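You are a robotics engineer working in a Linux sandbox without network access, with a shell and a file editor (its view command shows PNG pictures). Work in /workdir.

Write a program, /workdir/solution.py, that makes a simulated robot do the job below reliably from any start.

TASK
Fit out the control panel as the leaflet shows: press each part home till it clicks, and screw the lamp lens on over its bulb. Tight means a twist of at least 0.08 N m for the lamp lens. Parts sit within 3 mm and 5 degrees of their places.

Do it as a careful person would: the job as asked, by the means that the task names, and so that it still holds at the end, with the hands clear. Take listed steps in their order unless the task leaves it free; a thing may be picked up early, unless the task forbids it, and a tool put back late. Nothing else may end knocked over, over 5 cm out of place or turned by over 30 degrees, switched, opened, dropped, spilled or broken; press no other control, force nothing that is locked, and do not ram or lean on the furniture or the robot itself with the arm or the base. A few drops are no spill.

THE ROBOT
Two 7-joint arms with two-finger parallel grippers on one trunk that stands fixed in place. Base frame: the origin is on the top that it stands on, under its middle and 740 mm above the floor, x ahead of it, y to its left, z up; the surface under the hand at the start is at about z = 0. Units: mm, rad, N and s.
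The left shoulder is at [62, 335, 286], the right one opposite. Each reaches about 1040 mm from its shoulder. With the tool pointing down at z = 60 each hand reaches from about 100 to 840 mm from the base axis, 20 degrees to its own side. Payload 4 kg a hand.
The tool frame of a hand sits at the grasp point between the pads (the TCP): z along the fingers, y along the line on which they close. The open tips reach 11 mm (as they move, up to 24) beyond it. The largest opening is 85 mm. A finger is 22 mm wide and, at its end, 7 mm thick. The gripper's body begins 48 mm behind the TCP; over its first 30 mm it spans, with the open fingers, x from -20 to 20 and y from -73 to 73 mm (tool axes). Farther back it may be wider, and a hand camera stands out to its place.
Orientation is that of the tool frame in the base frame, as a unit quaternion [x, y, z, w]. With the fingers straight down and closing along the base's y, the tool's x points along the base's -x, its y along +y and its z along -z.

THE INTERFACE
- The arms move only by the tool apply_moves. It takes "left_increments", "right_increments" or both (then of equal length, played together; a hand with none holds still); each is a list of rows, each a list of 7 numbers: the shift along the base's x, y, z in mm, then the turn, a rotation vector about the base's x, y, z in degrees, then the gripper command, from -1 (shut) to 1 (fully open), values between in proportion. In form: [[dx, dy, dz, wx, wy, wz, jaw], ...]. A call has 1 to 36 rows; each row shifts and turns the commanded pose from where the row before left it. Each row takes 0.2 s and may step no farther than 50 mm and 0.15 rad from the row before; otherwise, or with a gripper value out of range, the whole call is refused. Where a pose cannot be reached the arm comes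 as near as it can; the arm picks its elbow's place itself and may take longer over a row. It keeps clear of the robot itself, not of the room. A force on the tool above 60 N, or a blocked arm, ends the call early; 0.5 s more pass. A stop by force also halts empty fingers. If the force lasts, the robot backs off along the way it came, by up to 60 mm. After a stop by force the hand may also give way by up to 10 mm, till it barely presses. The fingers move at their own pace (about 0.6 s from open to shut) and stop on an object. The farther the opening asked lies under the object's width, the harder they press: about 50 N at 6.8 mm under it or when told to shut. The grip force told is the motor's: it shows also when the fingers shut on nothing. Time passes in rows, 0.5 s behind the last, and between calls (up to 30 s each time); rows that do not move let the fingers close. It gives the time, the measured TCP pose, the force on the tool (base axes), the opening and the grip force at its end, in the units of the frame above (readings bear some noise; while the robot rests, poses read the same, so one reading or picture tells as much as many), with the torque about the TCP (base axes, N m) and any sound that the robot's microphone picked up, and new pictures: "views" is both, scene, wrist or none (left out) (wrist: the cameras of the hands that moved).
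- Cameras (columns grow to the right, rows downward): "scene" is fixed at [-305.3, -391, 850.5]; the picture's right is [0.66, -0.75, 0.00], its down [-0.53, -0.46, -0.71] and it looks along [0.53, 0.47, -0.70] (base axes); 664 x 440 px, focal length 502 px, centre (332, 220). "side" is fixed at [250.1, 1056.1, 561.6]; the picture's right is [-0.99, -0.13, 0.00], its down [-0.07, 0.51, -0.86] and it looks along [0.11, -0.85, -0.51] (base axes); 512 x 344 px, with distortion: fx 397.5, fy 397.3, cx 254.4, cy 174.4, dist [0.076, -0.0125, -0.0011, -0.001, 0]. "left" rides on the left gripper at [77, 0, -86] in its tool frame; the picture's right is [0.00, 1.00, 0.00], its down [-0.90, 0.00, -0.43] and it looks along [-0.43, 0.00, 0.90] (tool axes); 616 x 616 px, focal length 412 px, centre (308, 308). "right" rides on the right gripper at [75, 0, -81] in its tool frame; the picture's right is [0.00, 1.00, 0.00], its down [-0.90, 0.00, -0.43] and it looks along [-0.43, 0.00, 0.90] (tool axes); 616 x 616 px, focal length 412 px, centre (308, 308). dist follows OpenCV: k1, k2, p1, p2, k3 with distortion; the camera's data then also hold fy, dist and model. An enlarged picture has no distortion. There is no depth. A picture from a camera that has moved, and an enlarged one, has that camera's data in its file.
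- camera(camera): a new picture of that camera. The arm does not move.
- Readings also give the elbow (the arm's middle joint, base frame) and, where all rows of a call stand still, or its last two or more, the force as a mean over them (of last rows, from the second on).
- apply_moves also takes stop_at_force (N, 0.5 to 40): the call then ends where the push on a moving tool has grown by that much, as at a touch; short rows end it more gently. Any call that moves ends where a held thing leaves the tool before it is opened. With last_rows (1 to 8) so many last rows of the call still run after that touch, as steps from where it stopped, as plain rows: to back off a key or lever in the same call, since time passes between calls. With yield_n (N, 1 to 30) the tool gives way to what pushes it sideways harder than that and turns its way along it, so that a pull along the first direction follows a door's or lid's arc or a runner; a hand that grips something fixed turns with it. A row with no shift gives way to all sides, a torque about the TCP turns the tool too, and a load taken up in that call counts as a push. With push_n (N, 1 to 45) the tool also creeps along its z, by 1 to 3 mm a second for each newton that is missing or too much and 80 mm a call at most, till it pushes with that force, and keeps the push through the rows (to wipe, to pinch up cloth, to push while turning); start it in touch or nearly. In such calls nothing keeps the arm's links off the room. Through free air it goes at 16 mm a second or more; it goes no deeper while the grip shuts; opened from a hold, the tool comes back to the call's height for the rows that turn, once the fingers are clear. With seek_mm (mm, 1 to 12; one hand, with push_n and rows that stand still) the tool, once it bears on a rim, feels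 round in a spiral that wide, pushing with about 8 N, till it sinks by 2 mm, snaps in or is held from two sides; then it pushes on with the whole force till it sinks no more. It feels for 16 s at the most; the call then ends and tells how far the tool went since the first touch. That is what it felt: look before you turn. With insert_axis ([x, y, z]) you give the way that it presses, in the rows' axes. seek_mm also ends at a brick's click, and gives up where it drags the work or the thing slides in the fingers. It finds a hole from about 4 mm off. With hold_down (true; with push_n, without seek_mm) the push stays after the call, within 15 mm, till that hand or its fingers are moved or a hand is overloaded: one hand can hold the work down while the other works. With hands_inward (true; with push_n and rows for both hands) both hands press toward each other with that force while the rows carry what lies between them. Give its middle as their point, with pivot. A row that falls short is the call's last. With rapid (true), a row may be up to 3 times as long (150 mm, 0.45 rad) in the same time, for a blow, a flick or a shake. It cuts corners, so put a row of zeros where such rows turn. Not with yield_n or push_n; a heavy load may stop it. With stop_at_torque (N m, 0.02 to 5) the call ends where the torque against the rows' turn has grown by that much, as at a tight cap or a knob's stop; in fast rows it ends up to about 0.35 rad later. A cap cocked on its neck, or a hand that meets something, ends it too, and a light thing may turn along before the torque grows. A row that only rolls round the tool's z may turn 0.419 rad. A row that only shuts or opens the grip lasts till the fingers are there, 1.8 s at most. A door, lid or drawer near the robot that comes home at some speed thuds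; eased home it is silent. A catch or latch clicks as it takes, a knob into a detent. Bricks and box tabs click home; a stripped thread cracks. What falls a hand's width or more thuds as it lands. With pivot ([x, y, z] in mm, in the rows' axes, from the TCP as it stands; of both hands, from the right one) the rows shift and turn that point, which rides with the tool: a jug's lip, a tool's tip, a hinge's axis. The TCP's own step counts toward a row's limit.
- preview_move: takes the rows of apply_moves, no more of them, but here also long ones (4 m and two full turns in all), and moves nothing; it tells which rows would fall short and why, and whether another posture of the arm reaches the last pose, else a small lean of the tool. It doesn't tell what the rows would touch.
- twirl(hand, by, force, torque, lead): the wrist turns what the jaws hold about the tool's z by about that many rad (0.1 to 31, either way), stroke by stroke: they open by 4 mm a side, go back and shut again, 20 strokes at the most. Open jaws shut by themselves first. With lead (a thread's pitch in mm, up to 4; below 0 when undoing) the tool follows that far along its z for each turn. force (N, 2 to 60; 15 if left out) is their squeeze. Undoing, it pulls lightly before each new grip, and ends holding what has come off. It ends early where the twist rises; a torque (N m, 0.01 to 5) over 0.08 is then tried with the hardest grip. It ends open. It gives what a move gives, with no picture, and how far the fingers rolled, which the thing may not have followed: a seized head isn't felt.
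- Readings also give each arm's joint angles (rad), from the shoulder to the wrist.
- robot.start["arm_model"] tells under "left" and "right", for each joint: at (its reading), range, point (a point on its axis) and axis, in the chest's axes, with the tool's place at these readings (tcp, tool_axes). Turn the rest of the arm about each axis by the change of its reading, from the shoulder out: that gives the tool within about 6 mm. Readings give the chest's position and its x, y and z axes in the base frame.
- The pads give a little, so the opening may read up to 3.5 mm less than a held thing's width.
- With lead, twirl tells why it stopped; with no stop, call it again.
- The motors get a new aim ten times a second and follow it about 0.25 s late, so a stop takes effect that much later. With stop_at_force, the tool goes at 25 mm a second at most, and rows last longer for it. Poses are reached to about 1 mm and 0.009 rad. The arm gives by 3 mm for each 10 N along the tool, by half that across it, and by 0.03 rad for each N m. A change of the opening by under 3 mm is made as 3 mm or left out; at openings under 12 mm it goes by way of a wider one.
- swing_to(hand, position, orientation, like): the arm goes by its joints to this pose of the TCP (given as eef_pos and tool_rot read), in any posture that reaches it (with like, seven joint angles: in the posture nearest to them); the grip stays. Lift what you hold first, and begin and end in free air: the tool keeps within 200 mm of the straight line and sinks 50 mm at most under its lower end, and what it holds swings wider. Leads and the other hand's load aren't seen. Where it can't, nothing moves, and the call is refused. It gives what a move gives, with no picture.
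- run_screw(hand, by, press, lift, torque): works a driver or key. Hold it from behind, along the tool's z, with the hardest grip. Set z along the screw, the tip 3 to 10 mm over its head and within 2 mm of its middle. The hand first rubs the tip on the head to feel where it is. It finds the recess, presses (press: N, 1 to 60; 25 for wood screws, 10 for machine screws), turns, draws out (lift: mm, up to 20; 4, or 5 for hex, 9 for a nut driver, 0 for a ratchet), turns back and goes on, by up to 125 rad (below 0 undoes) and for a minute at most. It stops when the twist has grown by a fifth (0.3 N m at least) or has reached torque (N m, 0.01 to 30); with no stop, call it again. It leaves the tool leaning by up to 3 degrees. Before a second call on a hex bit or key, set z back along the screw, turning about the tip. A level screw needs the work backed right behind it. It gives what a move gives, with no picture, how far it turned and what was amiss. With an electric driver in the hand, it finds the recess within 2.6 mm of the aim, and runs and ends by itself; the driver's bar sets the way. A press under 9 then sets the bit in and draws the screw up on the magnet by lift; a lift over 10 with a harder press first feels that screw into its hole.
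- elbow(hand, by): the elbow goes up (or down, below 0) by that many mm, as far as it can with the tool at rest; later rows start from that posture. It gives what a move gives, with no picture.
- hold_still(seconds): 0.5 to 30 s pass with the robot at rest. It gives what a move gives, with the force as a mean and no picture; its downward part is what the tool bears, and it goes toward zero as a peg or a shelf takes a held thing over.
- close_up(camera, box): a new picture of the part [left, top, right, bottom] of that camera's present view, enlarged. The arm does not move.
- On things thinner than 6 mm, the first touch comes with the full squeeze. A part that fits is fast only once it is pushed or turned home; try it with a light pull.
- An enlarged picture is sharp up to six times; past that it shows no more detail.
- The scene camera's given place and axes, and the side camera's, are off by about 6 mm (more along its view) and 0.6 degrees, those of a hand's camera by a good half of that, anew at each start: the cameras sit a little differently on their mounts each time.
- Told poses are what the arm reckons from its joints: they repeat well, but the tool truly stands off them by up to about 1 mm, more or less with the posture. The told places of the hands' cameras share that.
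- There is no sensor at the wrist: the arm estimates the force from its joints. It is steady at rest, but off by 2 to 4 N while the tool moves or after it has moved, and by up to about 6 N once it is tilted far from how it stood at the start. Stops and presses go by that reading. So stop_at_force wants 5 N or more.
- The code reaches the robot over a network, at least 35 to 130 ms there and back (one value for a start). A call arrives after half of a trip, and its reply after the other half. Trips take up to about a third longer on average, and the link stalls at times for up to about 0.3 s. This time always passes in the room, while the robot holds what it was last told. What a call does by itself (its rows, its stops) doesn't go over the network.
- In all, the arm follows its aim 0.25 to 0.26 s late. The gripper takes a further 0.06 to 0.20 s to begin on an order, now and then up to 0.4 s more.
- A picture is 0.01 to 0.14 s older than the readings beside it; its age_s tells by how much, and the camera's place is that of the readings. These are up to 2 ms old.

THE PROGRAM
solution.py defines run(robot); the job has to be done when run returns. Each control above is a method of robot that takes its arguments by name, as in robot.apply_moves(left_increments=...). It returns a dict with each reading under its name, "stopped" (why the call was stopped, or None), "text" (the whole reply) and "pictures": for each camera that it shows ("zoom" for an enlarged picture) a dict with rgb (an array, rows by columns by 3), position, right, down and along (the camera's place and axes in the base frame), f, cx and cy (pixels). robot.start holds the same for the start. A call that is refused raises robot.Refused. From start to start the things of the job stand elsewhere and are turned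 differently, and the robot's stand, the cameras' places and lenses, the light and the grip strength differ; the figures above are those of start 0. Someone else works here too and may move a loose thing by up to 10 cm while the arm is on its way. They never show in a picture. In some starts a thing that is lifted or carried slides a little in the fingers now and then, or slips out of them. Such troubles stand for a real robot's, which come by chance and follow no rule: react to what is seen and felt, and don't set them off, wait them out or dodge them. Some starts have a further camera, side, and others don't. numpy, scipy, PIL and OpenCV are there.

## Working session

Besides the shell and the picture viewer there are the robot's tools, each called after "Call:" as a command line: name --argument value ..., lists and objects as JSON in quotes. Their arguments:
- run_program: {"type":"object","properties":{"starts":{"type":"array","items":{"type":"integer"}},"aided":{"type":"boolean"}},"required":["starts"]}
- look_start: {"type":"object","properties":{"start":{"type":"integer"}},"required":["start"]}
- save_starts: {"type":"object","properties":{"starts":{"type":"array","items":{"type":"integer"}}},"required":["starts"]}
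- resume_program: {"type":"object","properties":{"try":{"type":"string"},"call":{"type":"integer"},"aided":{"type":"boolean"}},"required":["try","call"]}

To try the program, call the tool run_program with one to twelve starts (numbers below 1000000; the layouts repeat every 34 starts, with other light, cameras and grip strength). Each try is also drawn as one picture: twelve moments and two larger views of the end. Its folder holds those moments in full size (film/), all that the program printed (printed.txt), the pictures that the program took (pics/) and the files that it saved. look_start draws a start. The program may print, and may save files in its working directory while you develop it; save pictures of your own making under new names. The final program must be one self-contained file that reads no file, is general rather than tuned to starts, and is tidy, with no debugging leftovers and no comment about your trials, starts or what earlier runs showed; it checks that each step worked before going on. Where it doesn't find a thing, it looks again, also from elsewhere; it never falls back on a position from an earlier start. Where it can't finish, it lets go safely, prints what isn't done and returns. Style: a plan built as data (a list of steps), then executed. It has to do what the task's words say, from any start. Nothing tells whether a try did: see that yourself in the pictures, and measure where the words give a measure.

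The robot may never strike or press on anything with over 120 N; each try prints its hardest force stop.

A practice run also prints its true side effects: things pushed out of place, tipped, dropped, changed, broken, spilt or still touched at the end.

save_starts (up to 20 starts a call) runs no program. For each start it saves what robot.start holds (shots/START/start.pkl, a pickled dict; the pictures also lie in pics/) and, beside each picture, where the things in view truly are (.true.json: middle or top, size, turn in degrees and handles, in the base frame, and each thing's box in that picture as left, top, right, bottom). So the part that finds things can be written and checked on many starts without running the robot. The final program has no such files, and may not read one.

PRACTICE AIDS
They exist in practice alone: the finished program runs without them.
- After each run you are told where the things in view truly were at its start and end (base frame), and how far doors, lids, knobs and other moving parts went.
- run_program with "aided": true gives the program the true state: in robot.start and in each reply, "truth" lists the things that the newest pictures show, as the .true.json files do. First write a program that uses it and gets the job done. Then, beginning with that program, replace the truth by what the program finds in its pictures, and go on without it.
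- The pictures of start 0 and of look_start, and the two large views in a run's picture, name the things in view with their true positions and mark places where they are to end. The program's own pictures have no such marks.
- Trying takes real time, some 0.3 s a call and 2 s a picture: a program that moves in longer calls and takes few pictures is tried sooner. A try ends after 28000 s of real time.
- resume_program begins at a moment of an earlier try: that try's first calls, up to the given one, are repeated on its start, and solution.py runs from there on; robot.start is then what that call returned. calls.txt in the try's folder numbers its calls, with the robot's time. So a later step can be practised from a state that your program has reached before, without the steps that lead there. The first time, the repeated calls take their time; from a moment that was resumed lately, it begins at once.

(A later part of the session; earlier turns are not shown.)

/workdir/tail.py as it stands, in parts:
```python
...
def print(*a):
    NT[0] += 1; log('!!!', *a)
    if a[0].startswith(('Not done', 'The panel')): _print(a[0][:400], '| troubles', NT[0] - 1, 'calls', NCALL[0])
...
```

```bash
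cd /workdir && md5sum solution.py solution_048.py && wc -l solution.py && grep -n -i -E "truth|pickle|open\(|imwrite|\.save\(|DEBUG|start [0-9]|trial" solution.py | head; python3 -c "import ast;ast.parse(open('solution.py').read());print('ok')"; ls
```

```text
30289f3b5c6a4d361f0707276f2bda10  solution.py
30289f3b5c6a4d361f0707276f2bda10  solution_048.py
2671 solution.py
ok
__pycache__
base.py
cal009.pkl
dbg.py
dev_fit.py
dev_grip.py
dev_panel.py
dev_panel2.py
dev_panel3.py
dev_parts.py
devlib.py
dim0.pkl
dry
dry.py
dryall.sh
dryall.txt
drylist.py
drylist.txt
e1.py
e2.py
e3.py
e4.py
e5.py
ed.py
exp.py
exp1.py
exp2.py
exp3.py
fake.py
found_0.pkl
found_1.pkl
found_12.pkl
found_14.pkl
found_16.pkl
found_18.pkl
found_24.pkl
found_28.pkl
found_5.pkl
found_6.pkl
found_7.pkl
found_9.pkl
h_dbg.py
last_truth.py
lib.py
lo.py
mk.sh
mosaic.py
o1.txt
o2.txt
old_geometry.py
ov.py
panelfit.pkl
panelfit2.pkl
pics
rep.py
runs
shots
side.py
solution.py
solution_042.py
solution_048.py
src
src_022
src_027
src_035
src_036
src_040
src_041
src_047
start0
sv.py
t1.py
t25.py
t25b.py
t28.py
t_a.py
t_b1.py
t_base.py
t_cal.py
t_cams.py
t_col.py
t_dim0.py
t_dim1.py
t_empty.py
t_ev.py
t_find.py
t_flip0.py
t_flip1.py
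t_flip2.py
t_g.py
t_hard.py
t_leaf.py
t_leaf2.py
t_lens.py
t_lens2.py
t_lens3.py
t_ortho.py
t_parts.py
t_plan.py
t_reach.py
t_red.py
t_route.py
t_slide.py
t_survey.py
t_timer.py
t_timer2.py
t_timer3.py
t_timer4.py
t_x.py
tab.py
tail.py
wild.py
x_drop.py
x_lens.py
x_push.py
```

Call:
run_program --starts '[6011,6012,6013,6014,6015,6016,6017,6018,6019,6020]'

```text
start 6011: the program ran to its end; ended at 1196 s after 613 calls; force stops 0; side effects: none; picture: runs/049_start6011/film.png
truly, at the start (base frame, mm): porcelain fuse middle [77.0, 136.0, 12.0], turned -124.0 degrees; porcelain fuse middle [141.0, 209.0, 12.0], turned -111.0 degrees; porcelain fuse middle [450.0, 359.0, 12.0], turned 38.0 degrees; link plug middle [189.0, 299.0, 7.0], turned 175.0 degrees; link plug middle [146.0, 142.0, 7.0], turned 36.0 degrees; blue relay middle [333.0, -206.0, 11.0], turned -141.0 degrees; blue relay middle [442.0, -298.0, 11.0], turned 160.0 degrees; blue relay middle [348.0, -467.0, 11.0], turned 125.0 degrees; brake timer middle [165.0, -477.0, 22.0], turned -18.0 degrees; pilot bulb middle [91.0, -104.0, 7.0], turned 157.0 degrees; lamp lens middle [365.0, 460.0, 15.0], turned 176.0 degrees; green button head middle [121.0, -277.0, 8.0], turned 4.0 degrees; black button head middle [228.0, -344.0, 8.0], turned -151.0 degrees; red button head middle [139.0, 38.0, 12.0], turned 175.0 degrees; leaflet middle [608.0, 75.0, 133.0], turned -88.0 degrees; relay holder middle [330.0, -330.0, 9.0], turned -90.0 degrees
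truly, at the end (base frame, mm): porcelain fuse middle [388.0, 53.0, 35.0], turned 90.0 degrees; porcelain fuse middle [388.0, 1.0, 35.0], turned -90.0 degrees; porcelain fuse middle [388.0, 105.0, 35.0], turned 90.0 degrees; link plug middle [388.0, -138.0, 30.0], turned 90.0 degrees; link plug middle [388.0, -68.0, 30.0], turned 90.0 degrees; blue relay middle [310.0, 105.0, 40.0], turned 90.0 degrees; blue relay middle [310.0, 49.0, 40.0], turned -90.0 degrees; blue relay middle [310.0, -7.0, 40.0], turned -90.0 degrees; brake timer middle [310.0, -104.0, 47.0], turned -90.0 degrees; lamp lens middle [244.0, 102.0, 46.0], turned 93.0 degrees; green button head middle [244.0, 22.0, 38.0], turned 3.0 degrees; black button head middle [244.0, -58.0, 38.0], turned -121.0 degrees; red button head middle [244.0, -138.0, 42.0], turned 175.0 degrees; leaflet middle [608.0, 75.0, 133.0], turned -88.0 degrees; relay holder middle [330.0, -330.0, 9.0], turned -90.0 degrees
The panel is fitted out.

start 6012: the program ran to its end; ended at 1406 s after 718 calls; force stops 0; side effects: none; picture: runs/049_start6012/film.png
truly, at the start (base frame, mm): porcelain fuse middle [158.0, 373.0, 12.0], turned 128.0 degrees; porcelain fuse middle [422.0, 294.0, 12.0], turned -157.0 degrees; porcelain fuse middle [256.0, 516.0, 12.0], turned -55.0 degrees; link plug middle [383.0, 467.0, 7.0], turned 28.0 degrees; link plug middle [388.0, 378.0, 7.0], turned 67.0 degrees; blue relay middle [453.0, 88.0, 18.0], turned 0.0 degrees; blue relay middle [282.0, -369.0, 11.0], turned 151.0 degrees; blue relay middle [387.0, -108.0, 17.0], turned -106.0 degrees; brake timer middle [34.0, -214.0, 22.0], turned 145.0 degrees; pilot bulb middle [132.0, -288.0, 7.0], turned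 -48.0 degrees; lamp lens middle [152.0, 305.0, 15.0], turned 7.0 degrees; green button head middle [342.0, -117.0, 8.0], turned -125.0 degrees; black button head middle [458.0, -144.0, 8.0], turned 163.0 degrees; red button head middle [201.0, -138.0, 12.0], turned 151.0 degrees; leaflet middle [597.0, 145.0, 133.0], turned -85.0 degrees; relay holder middle [330.0, -230.0, 9.0], turned -90.0 degrees
truly, at the end (base frame, mm): porcelain fuse middle [388.0, 101.0, 35.0], turned 90.0 degrees; porcelain fuse middle [388.0, 205.0, 35.0], turned 90.0 degrees; porcelain fuse middle [388.0, 153.0, 35.0], turned 90.0 degrees; link plug middle [388.0, 32.0, 30.0], turned 90.0 degrees; link plug middle [388.0, -38.0, 30.0], turned 90.0 degrees; blue relay middle [310.0, 205.0, 40.0], turned 90.0 degrees; blue relay middle [310.0, 93.0, 40.0], turned -90.0 degrees; blue relay middle [310.0, 149.0, 40.0], turned -90.0 degrees; brake timer middle [310.0, -4.0, 47.0], turned -90.0 degrees; pilot bulb middle [244.0, 202.0, 42.0], turned -132.0 degrees; lamp lens middle [244.0, 202.0, 46.0], turned 10.0 degrees; green button head middle [244.0, 122.0, 38.0], turned -95.0 degrees; black button head middle [244.0, 42.0, 38.0], turned -138.0 degrees; red button head middle [244.0, -38.0, 42.0], turned -179.0 degrees; leaflet middle [597.0, 145.0, 133.0], turned -85.0 degrees; fuse holder middle [285.0, 390.0, 9.0], turned -89.0 degrees
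press in fuse 1 of 3: the fuse won't go into its seat
press in fuse 2 of 3: the fuse has left the right hand
press in fuse 2 of 3: the fuse won't go into its seat
press in the timer: the left hand finds no way to [ -70. -154.   92.]
press in the green button: the right hand met something on its way to the green button
The panel is fitted out.

start 6013: the program ran to its end; ended at 1201 s after 646 calls; force stops 0; side effects: none; picture: runs/049_start6013/film.png
truly, at the start (base frame, mm): porcelain fuse middle [80.0, 167.0, 12.0], turned -47.0 degrees; porcelain fuse middle [207.0, 554.0, 12.0], turned 173.0 degrees; porcelain fuse middle [163.0, 199.0, 12.0], turned -20.0 degrees; link plug middle [210.0, 280.0, 7.0], turned -122.0 degrees; link plug middle [184.0, 110.0, 7.0], turned 94.0 degrees; blue relay middle [201.0, -373.0, 11.0], turned -25.0 degrees; blue relay middle [174.0, -145.0, 11.0], turned 21.0 degrees; blue relay middle [447.0, -279.0, 11.0], turned 133.0 degrees; brake timer middle [461.0, -184.0, 22.0], turned 134.0 degrees; pilot bulb middle [446.0, -56.0, 7.0], turned -64.0 degrees; lamp lens middle [480.0, 465.0, 15.0], turned 54.0 degrees; green button head middle [109.0, -2.0, 8.0], turned 37.0 degrees; black button head middle [200.0, -244.0, 8.0], turned 107.0 degrees; red button head middle [85.0, -206.0, 12.0], turned -73.0 degrees; leaflet middle [601.0, 150.0, 133.0], turned -83.0 degrees; relay holder middle [330.0, -230.0, 9.0], turned -90.0 degrees
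truly, at the end (base frame, mm): porcelain fuse middle [388.0, 205.0, 35.0], turned 90.0 degrees; porcelain fuse middle [388.0, 101.0, 35.0], turned 90.0 degrees; porcelain fuse middle [388.0, 153.0, 35.0], turned 90.0 degrees; link plug middle [388.0, 32.0, 30.0], turned 90.0 degrees; link plug middle [388.0, -38.0, 30.0], turned 90.0 degrees; blue relay middle [310.0, 93.0, 40.0], turned -90.0 degrees; blue relay middle [309.0, 205.0, 41.0], turned -90.0 degrees; blue relay middle [310.0, 149.0, 40.0], turned -90.0 degrees; brake timer middle [310.0, -4.0, 47.0], turned -90.0 degrees; pilot bulb middle [244.0, 202.0, 42.0], turned -68.0 degrees; lamp lens middle [244.0, 202.0, 46.0], turned 94.0 degrees; green button head middle [244.0, 122.0, 38.0], turned 36.0 degrees; black button head middle [244.0, 42.0, 38.0], turned 137.0 degrees; red button head middle [244.0, -38.0, 42.0], turned -11.0 degrees; leaflet middle [601.0, 150.0, 133.0], turned -83.0 degrees; fuse holder middle [285.0, 391.0, 9.0], turned -90.0 degrees
press in fuse 3 of 3: the fuse has left the left hand
press in the bulb: the left hand met something on its way to the bulb
The panel is fitted out.

start 6014: the program ran to its end; ended at 1266 s after 655 calls; force stops 1, the hardest at 83 N; side effects: none; picture: runs/049_start6014/film.png
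truly, at the start (base frame, mm): porcelain fuse middle [507.0, 558.0, 12.0], turned -8.0 degrees; porcelain fuse middle [263.0, 369.0, 12.0], turned -8.0 degrees; porcelain fuse middle [364.0, 583.0, 12.0], turned 145.0 degrees; link plug middle [416.0, 353.0, 19.0], turned 178.0 degrees; link plug middle [140.0, 450.0, 7.0], turned 22.0 degrees; blue relay middle [454.0, -58.0, 11.0], turned -177.0 degrees; blue relay middle [435.0, 66.0, 30.0], turned 111.0 degrees; blue relay middle [280.0, -267.0, 11.0], turned -150.0 degrees; brake timer middle [470.0, -159.0, 22.0], turned 79.0 degrees; pilot bulb middle [552.0, -74.0, 7.0], turned 176.0 degrees; lamp lens middle [402.0, 439.0, 15.0], turned -109.0 degrees; green button head middle [97.0, -83.0, 8.0], turned -106.0 degrees; black button head middle [205.0, -38.0, 8.0], turned -68.0 degrees; red button head middle [142.0, 61.0, 12.0], turned 167.0 degrees; relay holder middle [330.0, -130.0, 9.0], turned -90.0 degrees; leaflet middle [588.0, 214.0, 133.0], turned -86.0 degrees
truly, at the end (base frame, mm): porcelain fuse middle [388.0, 305.0, 35.0], turned 90.0 degrees; porcelain fuse middle [388.0, 253.0, 35.0], turned -90.0 degrees; porcelain fuse middle [388.0, 201.0, 35.0], turned 90.0 degrees; link plug middle [387.0, 132.0, 31.0], turned -90.0 degrees; link plug middle [388.0, 62.0, 31.0], turned 90.0 degrees; blue relay middle [310.0, 249.0, 40.0], turned -90.0 degrees; blue relay middle [310.0, 193.0, 40.0], turned -90.0 degrees; blue relay middle [310.0, 305.0, 40.0], turned -90.0 degrees; brake timer middle [310.0, 96.0, 47.0], turned -90.0 degrees; pilot bulb middle [244.0, 302.0, 42.0], turned 150.0 degrees; lamp lens middle [244.0, 302.0, 46.0], turned 180.0 degrees; green button head middle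 [244.0, 222.0, 38.0], turned -166.0 degrees; black button head middle [244.0, 142.0, 38.0], turned -68.0 degrees; red button head middle [244.0, 62.0, 42.0], turned 166.0 degrees; leaflet middle [588.0, 214.0, 133.0], turned -86.0 degrees; leaflet middle [569.0, -750.0, 133.0], turned -90.0 degrees
press in link plug 1 of 2: the link plug won't go into its seat
press in fuse 2 of 3: the left hand closed to 0 mm, not on the fuse as planned
press in the timer: the right hand didn't get to [ 468. -164.  103.]: stopped (right hand): the force on the tool passed its limit at 83 N (the readings are from after the stop); the commanded pose is now the measured one
press in relay 2 of 3: the relay has shifted in the fingers
The panel is fitted out.

start 6015: the program ran to its end; ended at 1281 s after 667 calls; force stops 0; side effects: none; picture: runs/049_start6015/film.png
truly, at the start (base frame, mm): porcelain fuse middle [392.0, 504.0, 12.0], turned -52.0 degrees; porcelain fuse middle [198.0, 264.0, 15.0], turned 132.0 degrees; porcelain fuse middle [207.0, 509.0, 12.0], turned 79.0 degrees; link plug middle [470.0, 322.0, 7.0], turned -132.0 degrees; link plug middle [310.0, 48.0, 15.0], turned 90.0 degrees; blue relay middle [284.0, -326.0, 11.0], turned -171.0 degrees; blue relay middle [440.0, -105.0, 13.0], turned -17.0 degrees; blue relay middle [328.0, -109.0, 14.0], turned -3.0 degrees; brake timer middle [177.0, -322.0, 22.0], turned 84.0 degrees; pilot bulb middle [345.0, -351.0, 7.0], turned -92.0 degrees; lamp lens middle [391.0, 284.0, 15.0], turned -151.0 degrees; green button head middle [219.0, -171.0, 8.0], turned 135.0 degrees; black button head middle [368.0, -406.0, 8.0], turned -21.0 degrees; red button head middle [136.0, -84.0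, 12.0], turned 13.0 degrees; leaflet middle [604.0, -5.0, 133.0], turned -84.0 degrees; relay holder middle [337.0, -234.0, 9.0], turned -96.0 degrees
truly, at the end (base frame, mm): porcelain fuse middle [388.0, 153.0, 35.0], turned 90.0 degrees; porcelain fuse middle [388.0, 205.0, 35.0], turned 90.0 degrees; porcelain fuse middle [388.0, 101.0, 35.0], turned -90.0 degrees; link plug middle [388.0, -38.0, 30.0], turned -90.0 degrees; link plug middle [388.0, 32.0, 30.0], turned 90.0 degrees; blue relay middle [310.0, 149.0, 40.0], turned -90.0 degrees; blue relay middle [310.0, 93.0, 40.0], turned -90.0 degrees; blue relay middle [310.0, 205.0, 40.0], turned -90.0 degrees; brake timer middle [310.0, -4.0, 47.0], turned -90.0 degrees; pilot bulb middle [244.0, 202.0, 42.0], turned 120.0 degrees; lamp lens middle [244.0, 202.0, 46.0], turned 98.0 degrees; green button head middle [244.0, 122.0, 38.0], turned 166.0 degrees; black button head middle [244.0, 42.0, 38.0], turned 41.0 degrees; red button head middle [244.0, -38.0, 42.0], turned 74.0 degrees; leaflet middle [604.0, -5.0, 133.0], turned -84.0 degrees; fuse holder middle [285.0, 390.0, 9.0], turned -90.0 degrees
The panel is fitted out.

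start 6016: the program ran to its end; ended at 1239 s after 649 calls; force stops 0; side effects: none; picture: runs/049_start6016/film.png
truly, at the start (base frame, mm): porcelain fuse middle [468.0, 181.0, 12.0], turned 14.0 degrees; porcelain fuse middle [100.0, 7.0, 12.0], turned 115.0 degrees; porcelain fuse middle [117.0, 146.0, 12.0], turned 115.0 degrees; link plug middle [178.0, -87.0, 7.0], turned -90.0 degrees; link plug middle [318.0, -40.0, 7.0], turned 163.0 degrees; blue relay middle [396.0, -373.0, 30.0], turned -2.0 degrees; blue relay middle [427.0, -544.0, 11.0], turned -123.0 degrees; blue relay middle [168.0, -535.0, 11.0], turned -148.0 degrees; brake timer middle [117.0, -435.0, 22.0], turned -119.0 degrees; pilot bulb middle [444.0, -480.0, 7.0], turned 179.0 degrees; lamp lens middle [217.0, 248.0, 15.0], turned 147.0 degrees; green button head middle [104.0, -538.0, 8.0], turned 152.0 degrees; black button head middle [139.0, -328.0, 8.0], turned 169.0 degrees; red button head middle [93.0, -228.0, 12.0], turned -15.0 degrees; relay holder middle [330.0, -530.0, 9.0], turned -90.0 degrees; leaflet middle [568.0, -195.0, 133.0], turned -87.0 degrees
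truly, at the end (base frame, mm): porcelain fuse middle [388.0, -199.0, 35.0], turned 90.0 degrees; porcelain fuse middle [388.0, -147.0, 35.0], turned -90.0 degrees; porcelain fuse middle [388.0, -95.0, 35.0], turned 90.0 degrees; link plug middle [388.0, -268.0, 30.0], turned 90.0 degrees; link plug middle [388.0, -338.0, 31.0], turned 90.0 degrees; blue relay middle [310.0, -207.0, 40.0], turned -90.0 degrees; blue relay middle [310.0, -95.0, 41.0], turned -90.0 degrees; blue relay middle [310.0, -151.0, 40.0], turned -90.0 degrees; brake timer middle [310.0, -304.0, 47.0], turned -90.0 degrees; pilot bulb middle [244.0, -98.0, 42.0], turned -60.0 degrees; lamp lens middle [244.0, -98.0, 46.0], turned 93.0 degrees; green button head middle [244.0, -178.0, 38.0], turned -28.0 degrees; black button head middle [244.0, -258.0, 38.0], turned -161.0 degrees; red button head middle [244.0, -338.0, 42.0], turned 15.0 degrees; leaflet middle [568.0, -195.0, 133.0], turned -87.0 degrees; leaflet middle [579.0, 720.0, 133.0], turned -90.0 degrees
press in fuse 1 of 3: the fuse has left the left hand
press in fuse 1 of 3: the fuse isn't where it was
press in the black button: the left hand met something on its way to the black button
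The panel is fitted out.

start 6017: the program ran to its end; ended at 1106 s after 584 calls; force stops 0; side effects: none; picture: runs/049_start6017/film.png
truly, at the start (base frame, mm): porcelain fuse middle [313.0, 539.0, 12.0], turned -9.0 degrees; porcelain fuse middle [449.0, 450.0, 12.0], turned 103.0 degrees; porcelain fuse middle [430.0, 281.0, 13.0], turned 48.0 degrees; link plug middle [185.0, 207.0, 7.0], turned -126.0 degrees; link plug middle [452.0, 348.0, 7.0], turned 163.0 degrees; blue relay middle [302.0, -355.0, 11.0], turned 129.0 degrees; blue relay middle [232.0, -382.0, 11.0], turned -64.0 degrees; blue relay middle [444.0, -167.0, 11.0], turned 180.0 degrees; brake timer middle [474.0, -322.0, 22.0], turned 101.0 degrees; pilot bulb middle [488.0, -236.0, 7.0], turned -55.0 degrees; lamp lens middle [229.0, 280.0, 15.0], turned 8.0 degrees; green button head middle [106.0, -77.0, 8.0], turned -116.0 degrees; black button head middle [139.0, -177.0, 8.0], turned -143.0 degrees; red button head middle [211.0, -200.0, 12.0], turned 170.0 degrees; leaflet middle [597.0, 47.0, 133.0], turned -87.0 degrees; relay holder middle [330.0, -230.0, 9.0], turned -90.0 degrees
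truly, at the end (base frame, mm): porcelain fuse middle [388.0, 101.0, 35.0], turned -90.0 degrees; porcelain fuse middle [388.0, 153.0, 35.0], turned 90.0 degrees; porcelain fuse middle [388.0, 205.0, 35.0], turned 90.0 degrees; link plug middle [388.0, -38.0, 30.0], turned 90.0 degrees; link plug middle [388.0, 32.0, 30.0], turned 90.0 degrees; blue relay middle [310.0, 149.0, 40.0], turned -90.0 degrees; blue relay middle [310.0, 93.0, 40.0], turned -90.0 degrees; blue relay middle [310.0, 205.0, 40.0], turned -90.0 degrees; brake timer middle [310.0, -4.0, 47.0], turned -90.0 degrees; lamp lens middle [244.0, 202.0, 46.0], turned 0.0 degrees; green button head middle [244.0, 122.0, 38.0], turned -56.0 degrees; black button head middle [244.0, 42.0, 38.0], turned -111.0 degrees; red button head middle [244.0, -38.0, 42.0], turned -160.0 degrees; leaflet middle [597.0, 47.0, 133.0], turned -87.0 degrees; fuse holder middle [285.0, 390.0, 9.0], turned -90.0 degrees; relay holder middle [330.0, -230.0, 9.0], turned -90.0 degrees
The panel is fitted out.

start 6018: the program ran to its end; ended at 1187 s after 610 calls; force stops 0; side effects: none; picture: runs/049_start6018/film.png
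truly, at the start (base frame, mm): porcelain fuse middle [413.0, 554.0, 12.0], turned 123.0 degrees; porcelain fuse middle [343.0, 365.0, 12.0], turned -103.0 degrees; porcelain fuse middle [103.0, 153.0, 12.0], turned -21.0 degrees; link plug middle [453.0, 594.0, 7.0], turned 174.0 degrees; link plug middle [216.0, 383.0, 7.0], turned -153.0 degrees; blue relay middle [169.0, 120.0, 11.0], turned -109.0 degrees; blue relay middle [163.0, -100.0, 11.0], turned 33.0 degrees; blue relay middle [140.0, 7.0, 11.0], turned -145.0 degrees; brake timer middle [461.0, 53.0, 29.0], turned -4.0 degrees; pilot bulb middle [317.0, -9.0, 7.0], turned -18.0 degrees; lamp lens middle [494.0, 404.0, 15.0], turned -157.0 degrees; green button head middle [209.0, -39.0, 8.0], turned 46.0 degrees; black button head middle [111.0, -223.0, 8.0], turned -9.0 degrees; red button head middle [301.0, -313.0, 12.0], turned -109.0 degrees; leaflet middle [581.0, 143.0, 133.0], turned -90.0 degrees; relay holder middle [330.0, -130.0, 9.0], turned -90.0 degrees
truly, at the end (base frame, mm): porcelain fuse middle [388.0, 201.0, 35.0], turned 90.0 degrees; porcelain fuse middle [388.0, 305.0, 35.0], turned -90.0 degrees; porcelain fuse middle [388.0, 253.0, 35.0], turned -90.0 degrees; link plug middle [388.0, 132.0, 30.0], turned 90.0 degrees; link plug middle [388.0, 62.0, 30.0], turned 90.0 degrees; blue relay middle [310.0, 249.0, 40.0], turned -90.0 degrees; blue relay middle [310.0, 193.0, 40.0], turned -90.0 degrees; blue relay middle [310.0, 305.0, 40.0], turned 90.0 degrees; brake timer middle [310.0, 96.0, 47.0], turned -90.0 degrees; lamp lens middle [244.0, 302.0, 46.0], turned 155.0 degrees; green button head middle [244.0, 222.0, 38.0], turned 46.0 degrees; black button head middle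 [244.0, 142.0, 38.0], turned -38.0 degrees; red button head middle [244.0, 62.0, 42.0], turned -109.0 degrees; leaflet middle [581.0, 143.0, 133.0], turned -90.0 degrees; leaflet middle [569.0, -750.0, 133.0], turned -90.0 degrees; cork gasket middle [315.0, -840.0, 16.0], turned -90.0 degrees
The panel is fitted out.

start 6019: the program ran to its end; ended at 2342 s after 1202 calls; force stops 0; side effects: none; picture: runs/049_start6019/film.png
truly, at the start (base frame, mm): porcelain fuse middle [253.0, 339.0, 12.0], turned 40.0 degrees; porcelain fuse middle [107.0, -102.0, 12.0], turned -28.0 degrees; porcelain fuse middle [21.0, 128.0, 12.0], turned 167.0 degrees; link plug middle [133.0, 142.0, 7.0], turned 90.0 degrees; link plug middle [491.0, 201.0, 7.0], turned -111.0 degrees; blue relay middle [408.0, -521.0, 11.0], turned 70.0 degrees; blue relay middle [170.0, -157.0, 11.0], turned 84.0 degrees; blue relay middle [152.0, -492.0, 11.0], turned -12.0 degrees; brake timer middle [421.0, -358.0, 22.0], turned 73.0 degrees; pilot bulb middle [322.0, -255.0, 15.0], turned 117.0 degrees; lamp lens middle [424.0, 167.0, 15.0], turned 41.0 degrees; green button head middle [456.0, -446.0, 8.0], turned 64.0 degrees; black button head middle [298.0, -315.0, 8.0], turned 143.0 degrees; red button head middle [285.0, -579.0, 12.0], turned -40.0 degrees; leaflet middle [574.0, -179.0, 133.0], turned -90.0 degrees; relay holder middle [330.0, -430.0, 9.0], turned -90.0 degrees
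truly, at the end (base frame, mm): porcelain fuse middle [388.0, -99.0, 35.0], turned -90.0 degrees; porcelain fuse middle [388.0, -47.0, 35.0], turned 90.0 degrees; porcelain fuse middle [388.0, 5.0, 35.0], turned 90.0 degrees; link plug middle [388.0, -238.0, 31.0], turned 90.0 degrees; link plug middle [388.0, -168.0, 30.0], turned -90.0 degrees; blue relay middle [310.0, -107.0, 40.0], turned 90.0 degrees; blue relay middle [310.0, 5.0, 40.0], turned 90.0 degrees; blue relay middle [310.0, -51.0, 40.0], turned -90.0 degrees; brake timer middle [310.0, -204.0, 47.0], turned -90.0 degrees; pilot bulb middle [244.0, 2.0, 42.0], turned 163.0 degrees; lamp lens middle [244.0, 2.0, 46.0], turned 92.0 degrees; green button head middle [244.0, -78.0, 38.0], turned 155.0 degrees; black button head middle [244.0, -158.0, 38.0], turned -143.0 degrees; red button head middle [244.0, -238.0, 42.0], turned -103.0 degrees; leaflet middle [574.0, -179.0, 133.0], turned -90.0 degrees; relay holder middle [330.0, -430.0, 9.0], turned -90.0 degrees
press in the timer: the timer has shifted in the fingers
press in the bulb: no bulb is to be seen
press in the red button: the red button has left the right hand
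The panel is fitted out.

start 6020: the program ran to its end; ended at 1182 s after 622 calls; force stops 0; side effects: none; picture: runs/049_start6020/film.png
truly, at the start (base frame, mm): porcelain fuse middle [450.0, 423.0, 12.0], turned 10.0 degrees; porcelain fuse middle [513.0, 278.0, 12.0], turned -124.0 degrees; porcelain fuse middle [422.0, 179.0, 13.0], turned 59.0 degrees; link plug middle [476.0, 63.0, 7.0], turned -108.0 degrees; link plug middle [156.0, 211.0, 7.0], turned 123.0 degrees; blue relay middle [194.0, -260.0, 11.0], turned 70.0 degrees; blue relay middle [246.0, -322.0, 11.0], turned -76.0 degrees; blue relay middle [132.0, -406.0, 11.0], turned -82.0 degrees; brake timer middle [101.0, -5.0, 22.0], turned -122.0 degrees; pilot bulb middle [282.0, -218.0, 7.0], turned -114.0 degrees; lamp lens middle [355.0, 159.0, 15.0], turned -107.0 degrees; green button head middle [161.0, 77.0, 8.0], turned -120.0 degrees; black button head middle [132.0, -267.0, 8.0], turned 80.0 degrees; red button head middle [178.0, -504.0, 12.0], turned 60.0 degrees; leaflet middle [604.0, -23.0, 133.0], turned -84.0 degrees; relay holder middle [330.0, -330.0, 9.0], turned -90.0 degrees
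truly, at the end (base frame, mm): porcelain fuse middle [388.0, 1.0, 35.0], turned 90.0 degrees; porcelain fuse middle [388.0, 105.0, 35.0], turned -90.0 degrees; porcelain fuse middle [388.0, 53.0, 35.0], turned -90.0 degrees; link plug middle [388.0, -68.0, 30.0], turned -90.0 degrees; link plug middle [388.0, -138.0, 31.0], turned 90.0 degrees; blue relay middle [310.0, 105.0, 40.0], turned -90.0 degrees; blue relay middle [310.0, 49.0, 40.0], turned -90.0 degrees; blue relay middle [310.0, -7.0, 40.0], turned -90.0 degrees; brake timer middle [310.0, -104.0, 47.0], turned -90.0 degrees; lamp lens middle [244.0, 102.0, 46.0], turned 96.0 degrees; green button head middle [244.0, 22.0, 38.0], turned -150.0 degrees; black button head middle [244.0, -58.0, 38.0], turned 81.0 degrees; red button head middle [244.0, -138.0, 42.0], turned 90.0 degrees; leaflet middle [604.0, -23.0, 133.0], turned -84.0 degrees; fuse holder middle [285.0, 290.0, 9.0], turned -90.0 degrees; relay holder middle [330.0, -330.0, 9.0], turned -90.0 degrees
The panel is fitted out.
```

```bash
cd /workdir; for s in 6014 6019; do echo == $s; cat runs/049_start$s/printed.txt; ls runs/049_start$s; ls runs/049_start$s/pics | wc -l; done; grep -n -i -E "passed its limit|stopped" runs/049_start6014/calls.txt | cut -c1-260 | head -20
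```

```text
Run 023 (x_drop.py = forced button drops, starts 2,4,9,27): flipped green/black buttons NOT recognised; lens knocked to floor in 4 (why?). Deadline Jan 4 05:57
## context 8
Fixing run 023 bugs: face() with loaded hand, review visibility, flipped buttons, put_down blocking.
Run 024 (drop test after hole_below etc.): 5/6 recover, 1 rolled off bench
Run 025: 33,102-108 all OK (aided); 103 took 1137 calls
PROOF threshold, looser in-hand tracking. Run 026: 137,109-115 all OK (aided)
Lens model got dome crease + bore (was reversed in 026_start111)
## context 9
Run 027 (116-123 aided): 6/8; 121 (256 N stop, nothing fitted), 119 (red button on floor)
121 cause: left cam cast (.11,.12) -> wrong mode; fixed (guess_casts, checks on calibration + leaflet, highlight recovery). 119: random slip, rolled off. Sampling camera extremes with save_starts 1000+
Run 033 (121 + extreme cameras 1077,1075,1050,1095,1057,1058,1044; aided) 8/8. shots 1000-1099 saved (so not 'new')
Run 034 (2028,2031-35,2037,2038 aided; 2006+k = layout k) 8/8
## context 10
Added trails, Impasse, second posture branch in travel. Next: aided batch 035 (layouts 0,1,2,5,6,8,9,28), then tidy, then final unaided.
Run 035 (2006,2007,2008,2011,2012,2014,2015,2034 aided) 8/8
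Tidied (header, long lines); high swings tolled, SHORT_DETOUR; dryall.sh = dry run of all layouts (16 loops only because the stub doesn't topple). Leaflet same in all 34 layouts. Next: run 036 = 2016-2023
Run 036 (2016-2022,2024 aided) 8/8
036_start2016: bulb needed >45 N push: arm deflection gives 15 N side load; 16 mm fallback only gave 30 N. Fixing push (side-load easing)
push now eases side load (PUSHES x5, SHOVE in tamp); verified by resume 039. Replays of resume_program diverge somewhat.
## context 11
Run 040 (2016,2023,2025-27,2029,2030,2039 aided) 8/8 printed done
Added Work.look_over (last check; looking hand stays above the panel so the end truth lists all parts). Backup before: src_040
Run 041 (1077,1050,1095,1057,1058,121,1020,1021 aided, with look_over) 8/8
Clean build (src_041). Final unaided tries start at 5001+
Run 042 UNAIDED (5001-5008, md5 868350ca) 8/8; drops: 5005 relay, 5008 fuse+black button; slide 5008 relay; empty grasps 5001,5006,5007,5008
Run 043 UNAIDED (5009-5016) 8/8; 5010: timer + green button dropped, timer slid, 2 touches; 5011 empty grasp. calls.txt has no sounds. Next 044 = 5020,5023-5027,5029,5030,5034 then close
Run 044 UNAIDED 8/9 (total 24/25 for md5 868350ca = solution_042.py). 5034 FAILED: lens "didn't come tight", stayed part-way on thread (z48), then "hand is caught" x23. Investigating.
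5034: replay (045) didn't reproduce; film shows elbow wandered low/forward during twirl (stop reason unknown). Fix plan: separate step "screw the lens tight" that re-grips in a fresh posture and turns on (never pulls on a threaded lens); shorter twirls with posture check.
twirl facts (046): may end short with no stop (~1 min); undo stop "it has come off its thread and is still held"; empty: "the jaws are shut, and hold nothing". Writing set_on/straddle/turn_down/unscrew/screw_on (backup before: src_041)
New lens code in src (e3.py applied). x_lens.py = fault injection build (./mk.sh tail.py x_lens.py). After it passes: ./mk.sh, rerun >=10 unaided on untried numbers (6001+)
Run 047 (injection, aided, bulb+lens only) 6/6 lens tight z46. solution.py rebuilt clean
30289f3b5c6a4d361f0707276f2bda10  solution.py
= solution_048.py (src_047), clean. Unaided runs 048 (6001-6010), 049 (6011-6020), then close. Earlier versions unaided: 24/25 (5034 lens) + 1 early crash
== 6014
press in link plug 1 of 2: the link plug won't go into its seat
press in fuse 2 of 3: the left hand closed to 0 mm, not on the fuse as planned
press in the timer: the right hand didn't get to [ 468. -164.  103.]: stopped (right hand): the force on the tool passed its limit at 83 N (the readings are from after the stop); the commanded pose is now the measured one
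press in relay 2 of 3: the relay has shifted in the fingers
The panel is fitted out.
calls.txt
film
film.png
pics
printed.txt
solution.py
182
== 6019
press in the timer: the timer has shifted in the fingers
press in the bulb: no bulb is to be seen
press in the red button: the red button has left the right hand
The panel is fitted out.
calls.txt
film
film.png
pics
printed.txt
solution.py
494
```

View /workdir/runs/049_start6014/film.png

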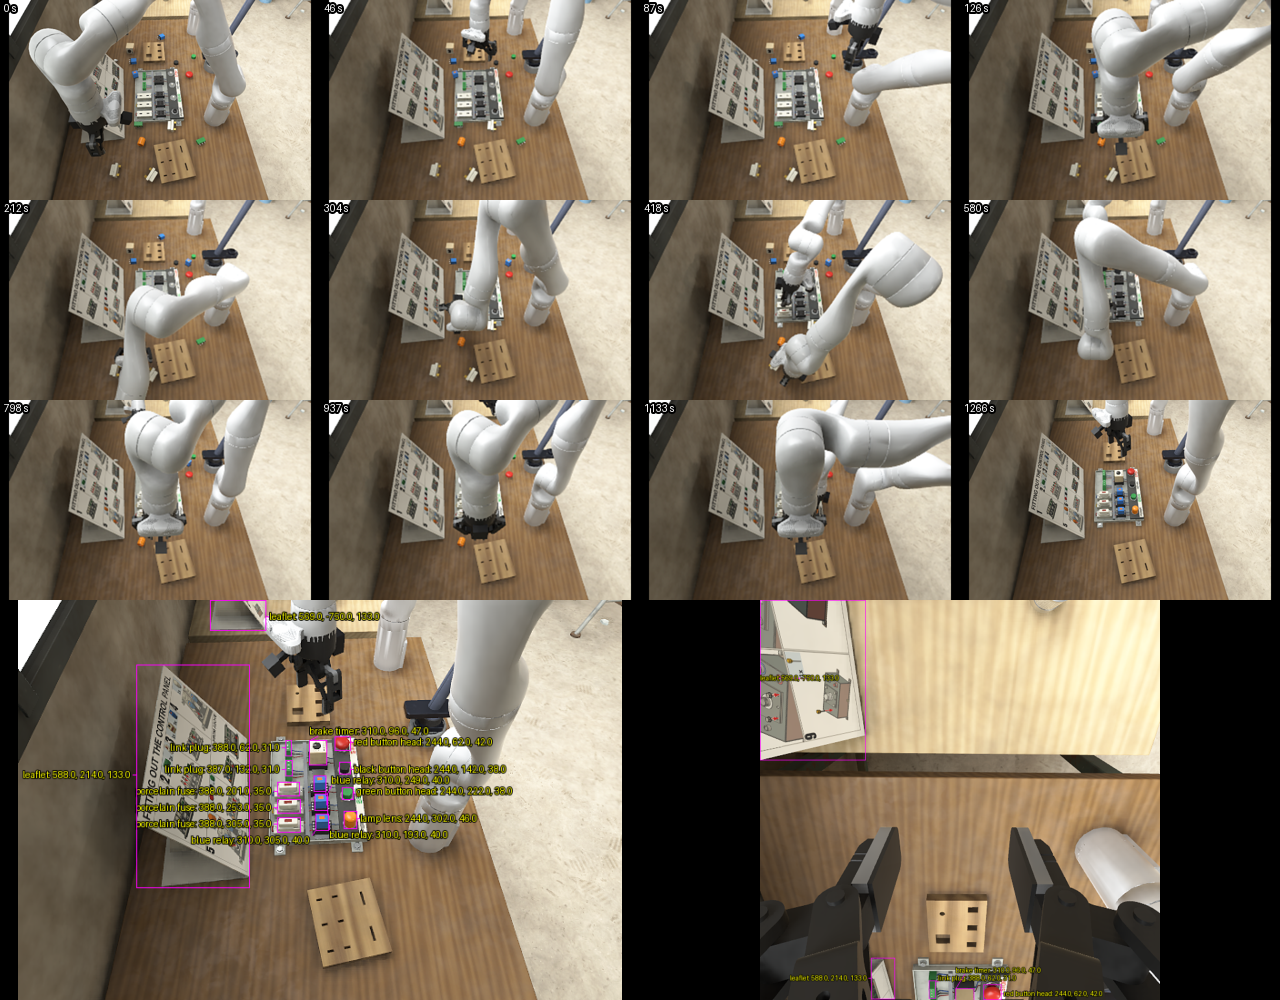

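```bash
cd /workdir; head -5 runs/049_start6014/calls.txt | cut -c1-300; wc -l runs/049_start6014/calls.txt; awk 'NR>=225 && NR<=320' runs/049_start6014/calls.txt | cut -c1-170
```

```text
1 10.8 s apply_moves
2 16.6 s swing_to
3 19.3 s swing_to
4 21.1 s apply_moves
5 22.2 s hold_still
652 runs/049_start6014/calls.txt
225 436.6 s apply_moves
226 442.8 s apply_moves
227 445.1 s apply_moves
228 446.2 s hold_still
229 446.2 s close_up
230 448.0 s apply_moves
231 449.0 s apply_moves
232 452.3 s apply_moves
233 453.5 s apply_moves
234 454.6 s apply_moves
235 455.7 s apply_moves
236 458.5 s apply_moves
237 461.5 s apply_moves
238 463.2 s apply_moves
239 464.6 s apply_moves
240 465.7 s apply_moves
241 466.7 s apply_moves
242 468.0 s apply_moves
243 471.3 s apply_moves
244 472.4 s hold_still
245 472.4 s close_up
246 474.7 s apply_moves
247 478.1 s apply_moves
248 479.9 s apply_moves
249 481.1 s apply_moves
250 482.0 s apply_moves
251 486.2 s swing_to
252 490.4 s swing_to
253 492.3 s apply_moves
254 495.8 s apply_moves
255 496.8 s hold_still
256 496.8 s close_up
257 497.9 s hold_still
258 498.0 s close_up
259 499.4 s apply_moves
260 500.2 s apply_moves
261 502.7 s apply_moves
262 503.9 s apply_moves
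263 505.0 s apply_moves
264 506.2 s apply_moves
265 507.1 s apply_moves
266 511.2 s swing_to
267 513.8 s swing_to
268 516.4 s swing_to
269 522.2 s apply_moves
270 523.1 s apply_moves
271 524.2 s hold_still
272 524.2 s close_up
273 525.7 s apply_moves
274 528.2 s apply_moves
275 530.4 s apply_moves
276 532.5 s apply_moves
277 534.7 s apply_moves
278 536.1 s apply_moves
279 537.2 s apply_moves
280 538.1 s apply_moves
281 539.3 s apply_moves
282 541.6 s apply_moves
283 542.7 s hold_still
284 542.7 s close_up
285 544.5 s apply_moves
286 548.1 s apply_moves
287 549.7 s apply_moves
288 550.9 s apply_moves
289 551.8 s apply_moves
290 558.0 s apply_moves
291 562.4 s apply_moves
292 563.4 s apply_moves
293 566.4 s swing_to
294 569.5 s swing_to
295 570.5 s hold_still
296 570.6 s close_up
297 571.7 s hold_still
298 571.7 s close_up
299 573.9 s apply_moves
300 574.7 s apply_moves
301 577.2 s apply_moves
302 578.4 s apply_moves
303 579.5 s apply_moves
304 580.7 s apply_moves
305 581.8 s apply_moves
306 583.6 s apply_moves
307 584.6 s apply_moves
308 585.6 s hold_still
309 585.6 s close_up
310 586.7 s apply_moves
311 589.3 s apply_moves
312 591.4 s apply_moves
313 593.6 s apply_moves
314 595.7 s apply_moves
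315 597.1 s apply_moves
316 598.3 s apply_moves
317 599.2 s apply_moves
318 603.1 s apply_moves
319 607.0 s swing_to
320 610.0 s swing_to
```

```bash
cd /workdir && wc -l src/*; cat mk.sh; grep -n "didn't get to" -B45 -A12 src/*.py | cut -d- -f3- | cut -c1-140 | head -120
```

```text
   116 src/10_geometry.py
    99 src/20_shapes.py
    84 src/30_arm.py
    56 src/35_colours.py
   209 src/40_models.py
   135 src/45_grips.py
   358 src/50_vision.py
   326 src/55_bench.py
   376 src/60_rig.py
   245 src/65_choices.py
   146 src/70_eyes.py
   444 src/80_work.py
    53 src/90_job.py
  2647 total
#!/bin/bash
# mk.sh [extra files]: build solution.py
cd /workdir; python3 - "$@" <<'P'
import glob,sys
open('solution.py','w').write('\n\n'.join(open(f).read().strip('\n')+'\n' for f in sorted(glob.glob('src/*.py'))+sys.argv[1:]))
P
python3 -m py_compile solution.py; wc -l solution.py
        if len(stops):
            stops = stops[clearance(self.body(hand, stops), fixed, 40) > TRAVEL_MARGIN + 5][:80]
        nodes = np.vstack([start, goal, stops, *self.trails[hand]])
        cost, checked, best = np.abs(nodes[:, None] - nodes).max(2) + 0.3, set(), (np.inf, [0])
        direct = cost[0, 1]
        for _ in range(300):
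            length, before = dijkstra(cost, indices=0, return_predecessors=True)
            if best[0] <= length[1] + 0.5:
                break
            chain = [1]
            while chain[0]:
                chain.insert(0, before[chain[0]])
            for a, b in zip(chain, chain[1:]):
                if (a, b) not in checked:
                    checked.add((a, b))
                    cost[a, b] += self.toll(hand, nodes[a], nodes[b], fixed)
                if np.isinf(cost[a, b]):
                    break
            else:
                best = min(best, (cost[chain[:-1], chain[1:]].sum(), chain))
        return best[0] - direct, list(nodes[best[1]][1:])

    def swing(self, hand, goal):
        """Swing by the joints, in pieces that stay near a straight line."""
        start = self.joints(hand)
        tools = self.arms[hand].forward(self.swing_path(start, goal))[2]
        places = tools[:, :3, 3]
        stray = np.linalg.norm(places - np.linspace(places[0], places[-1], len(places)), axis=1).max()
        if stray < 150 and places[:, 2].min() > min(places[0, 2], places[-1, 2]) - 30:
            try:
                self.call("swing_to", hand=hand, position=places[-1].tolist(), like=goal.tolist(),
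                          orientation=Rotation.from_matrix(tools[-1, :3, :3]).as_quat().tolist())
                return self.arrived(hand, tools[-1])
            except Refusal:
                if np.abs(goal - start).max() < 0.5:
                    return self.glide(hand, tools[-1])
        self.swing(hand, (start + goal) / 2)
        return self.swing(hand, goal)

    def arrived(self, hand, target):
        """Check that a move has reached its target; one that hasn't is not tried again in this step."""
        self.check_loads()
        if (stopped := self.reading["stopped"]) or not alike(self.tool(hand), target, 6, 3):
            self.barred.append((hand, target))
            trouble = Trouble if stopped else Shortfall
src/60_rig.py:251:            raise trouble(f"the {hand} hand didn't get to {np.round(target[:3, 3])}: {stopped or 'out of reach'}")

    def straight_posture(self, hand, goal, fixed):
        """The posture in which a straight move to the goal would end: a batch of one, or of none if the way is bad."""
        arm, path = self.arms[hand], [self.joints(hand)]
        for target in between(self.tool(hand), goal, 20.0, 0.1):
            q, good = arm.settle(path[-1], target, 2)
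            if not good[0] or arm.slack(q[0]) < min(0.12, arm.slack(path[0])) or np.abs(q[0] - path[-1]).max() > 0.22:
                return q[:0]
            path.append(q[0])
        return q[:int(self.path_clear(hand, np.array(path), fixed))]

    def travel(self, hand, chain, gap, shunned=(), allowed=np.inf):
```

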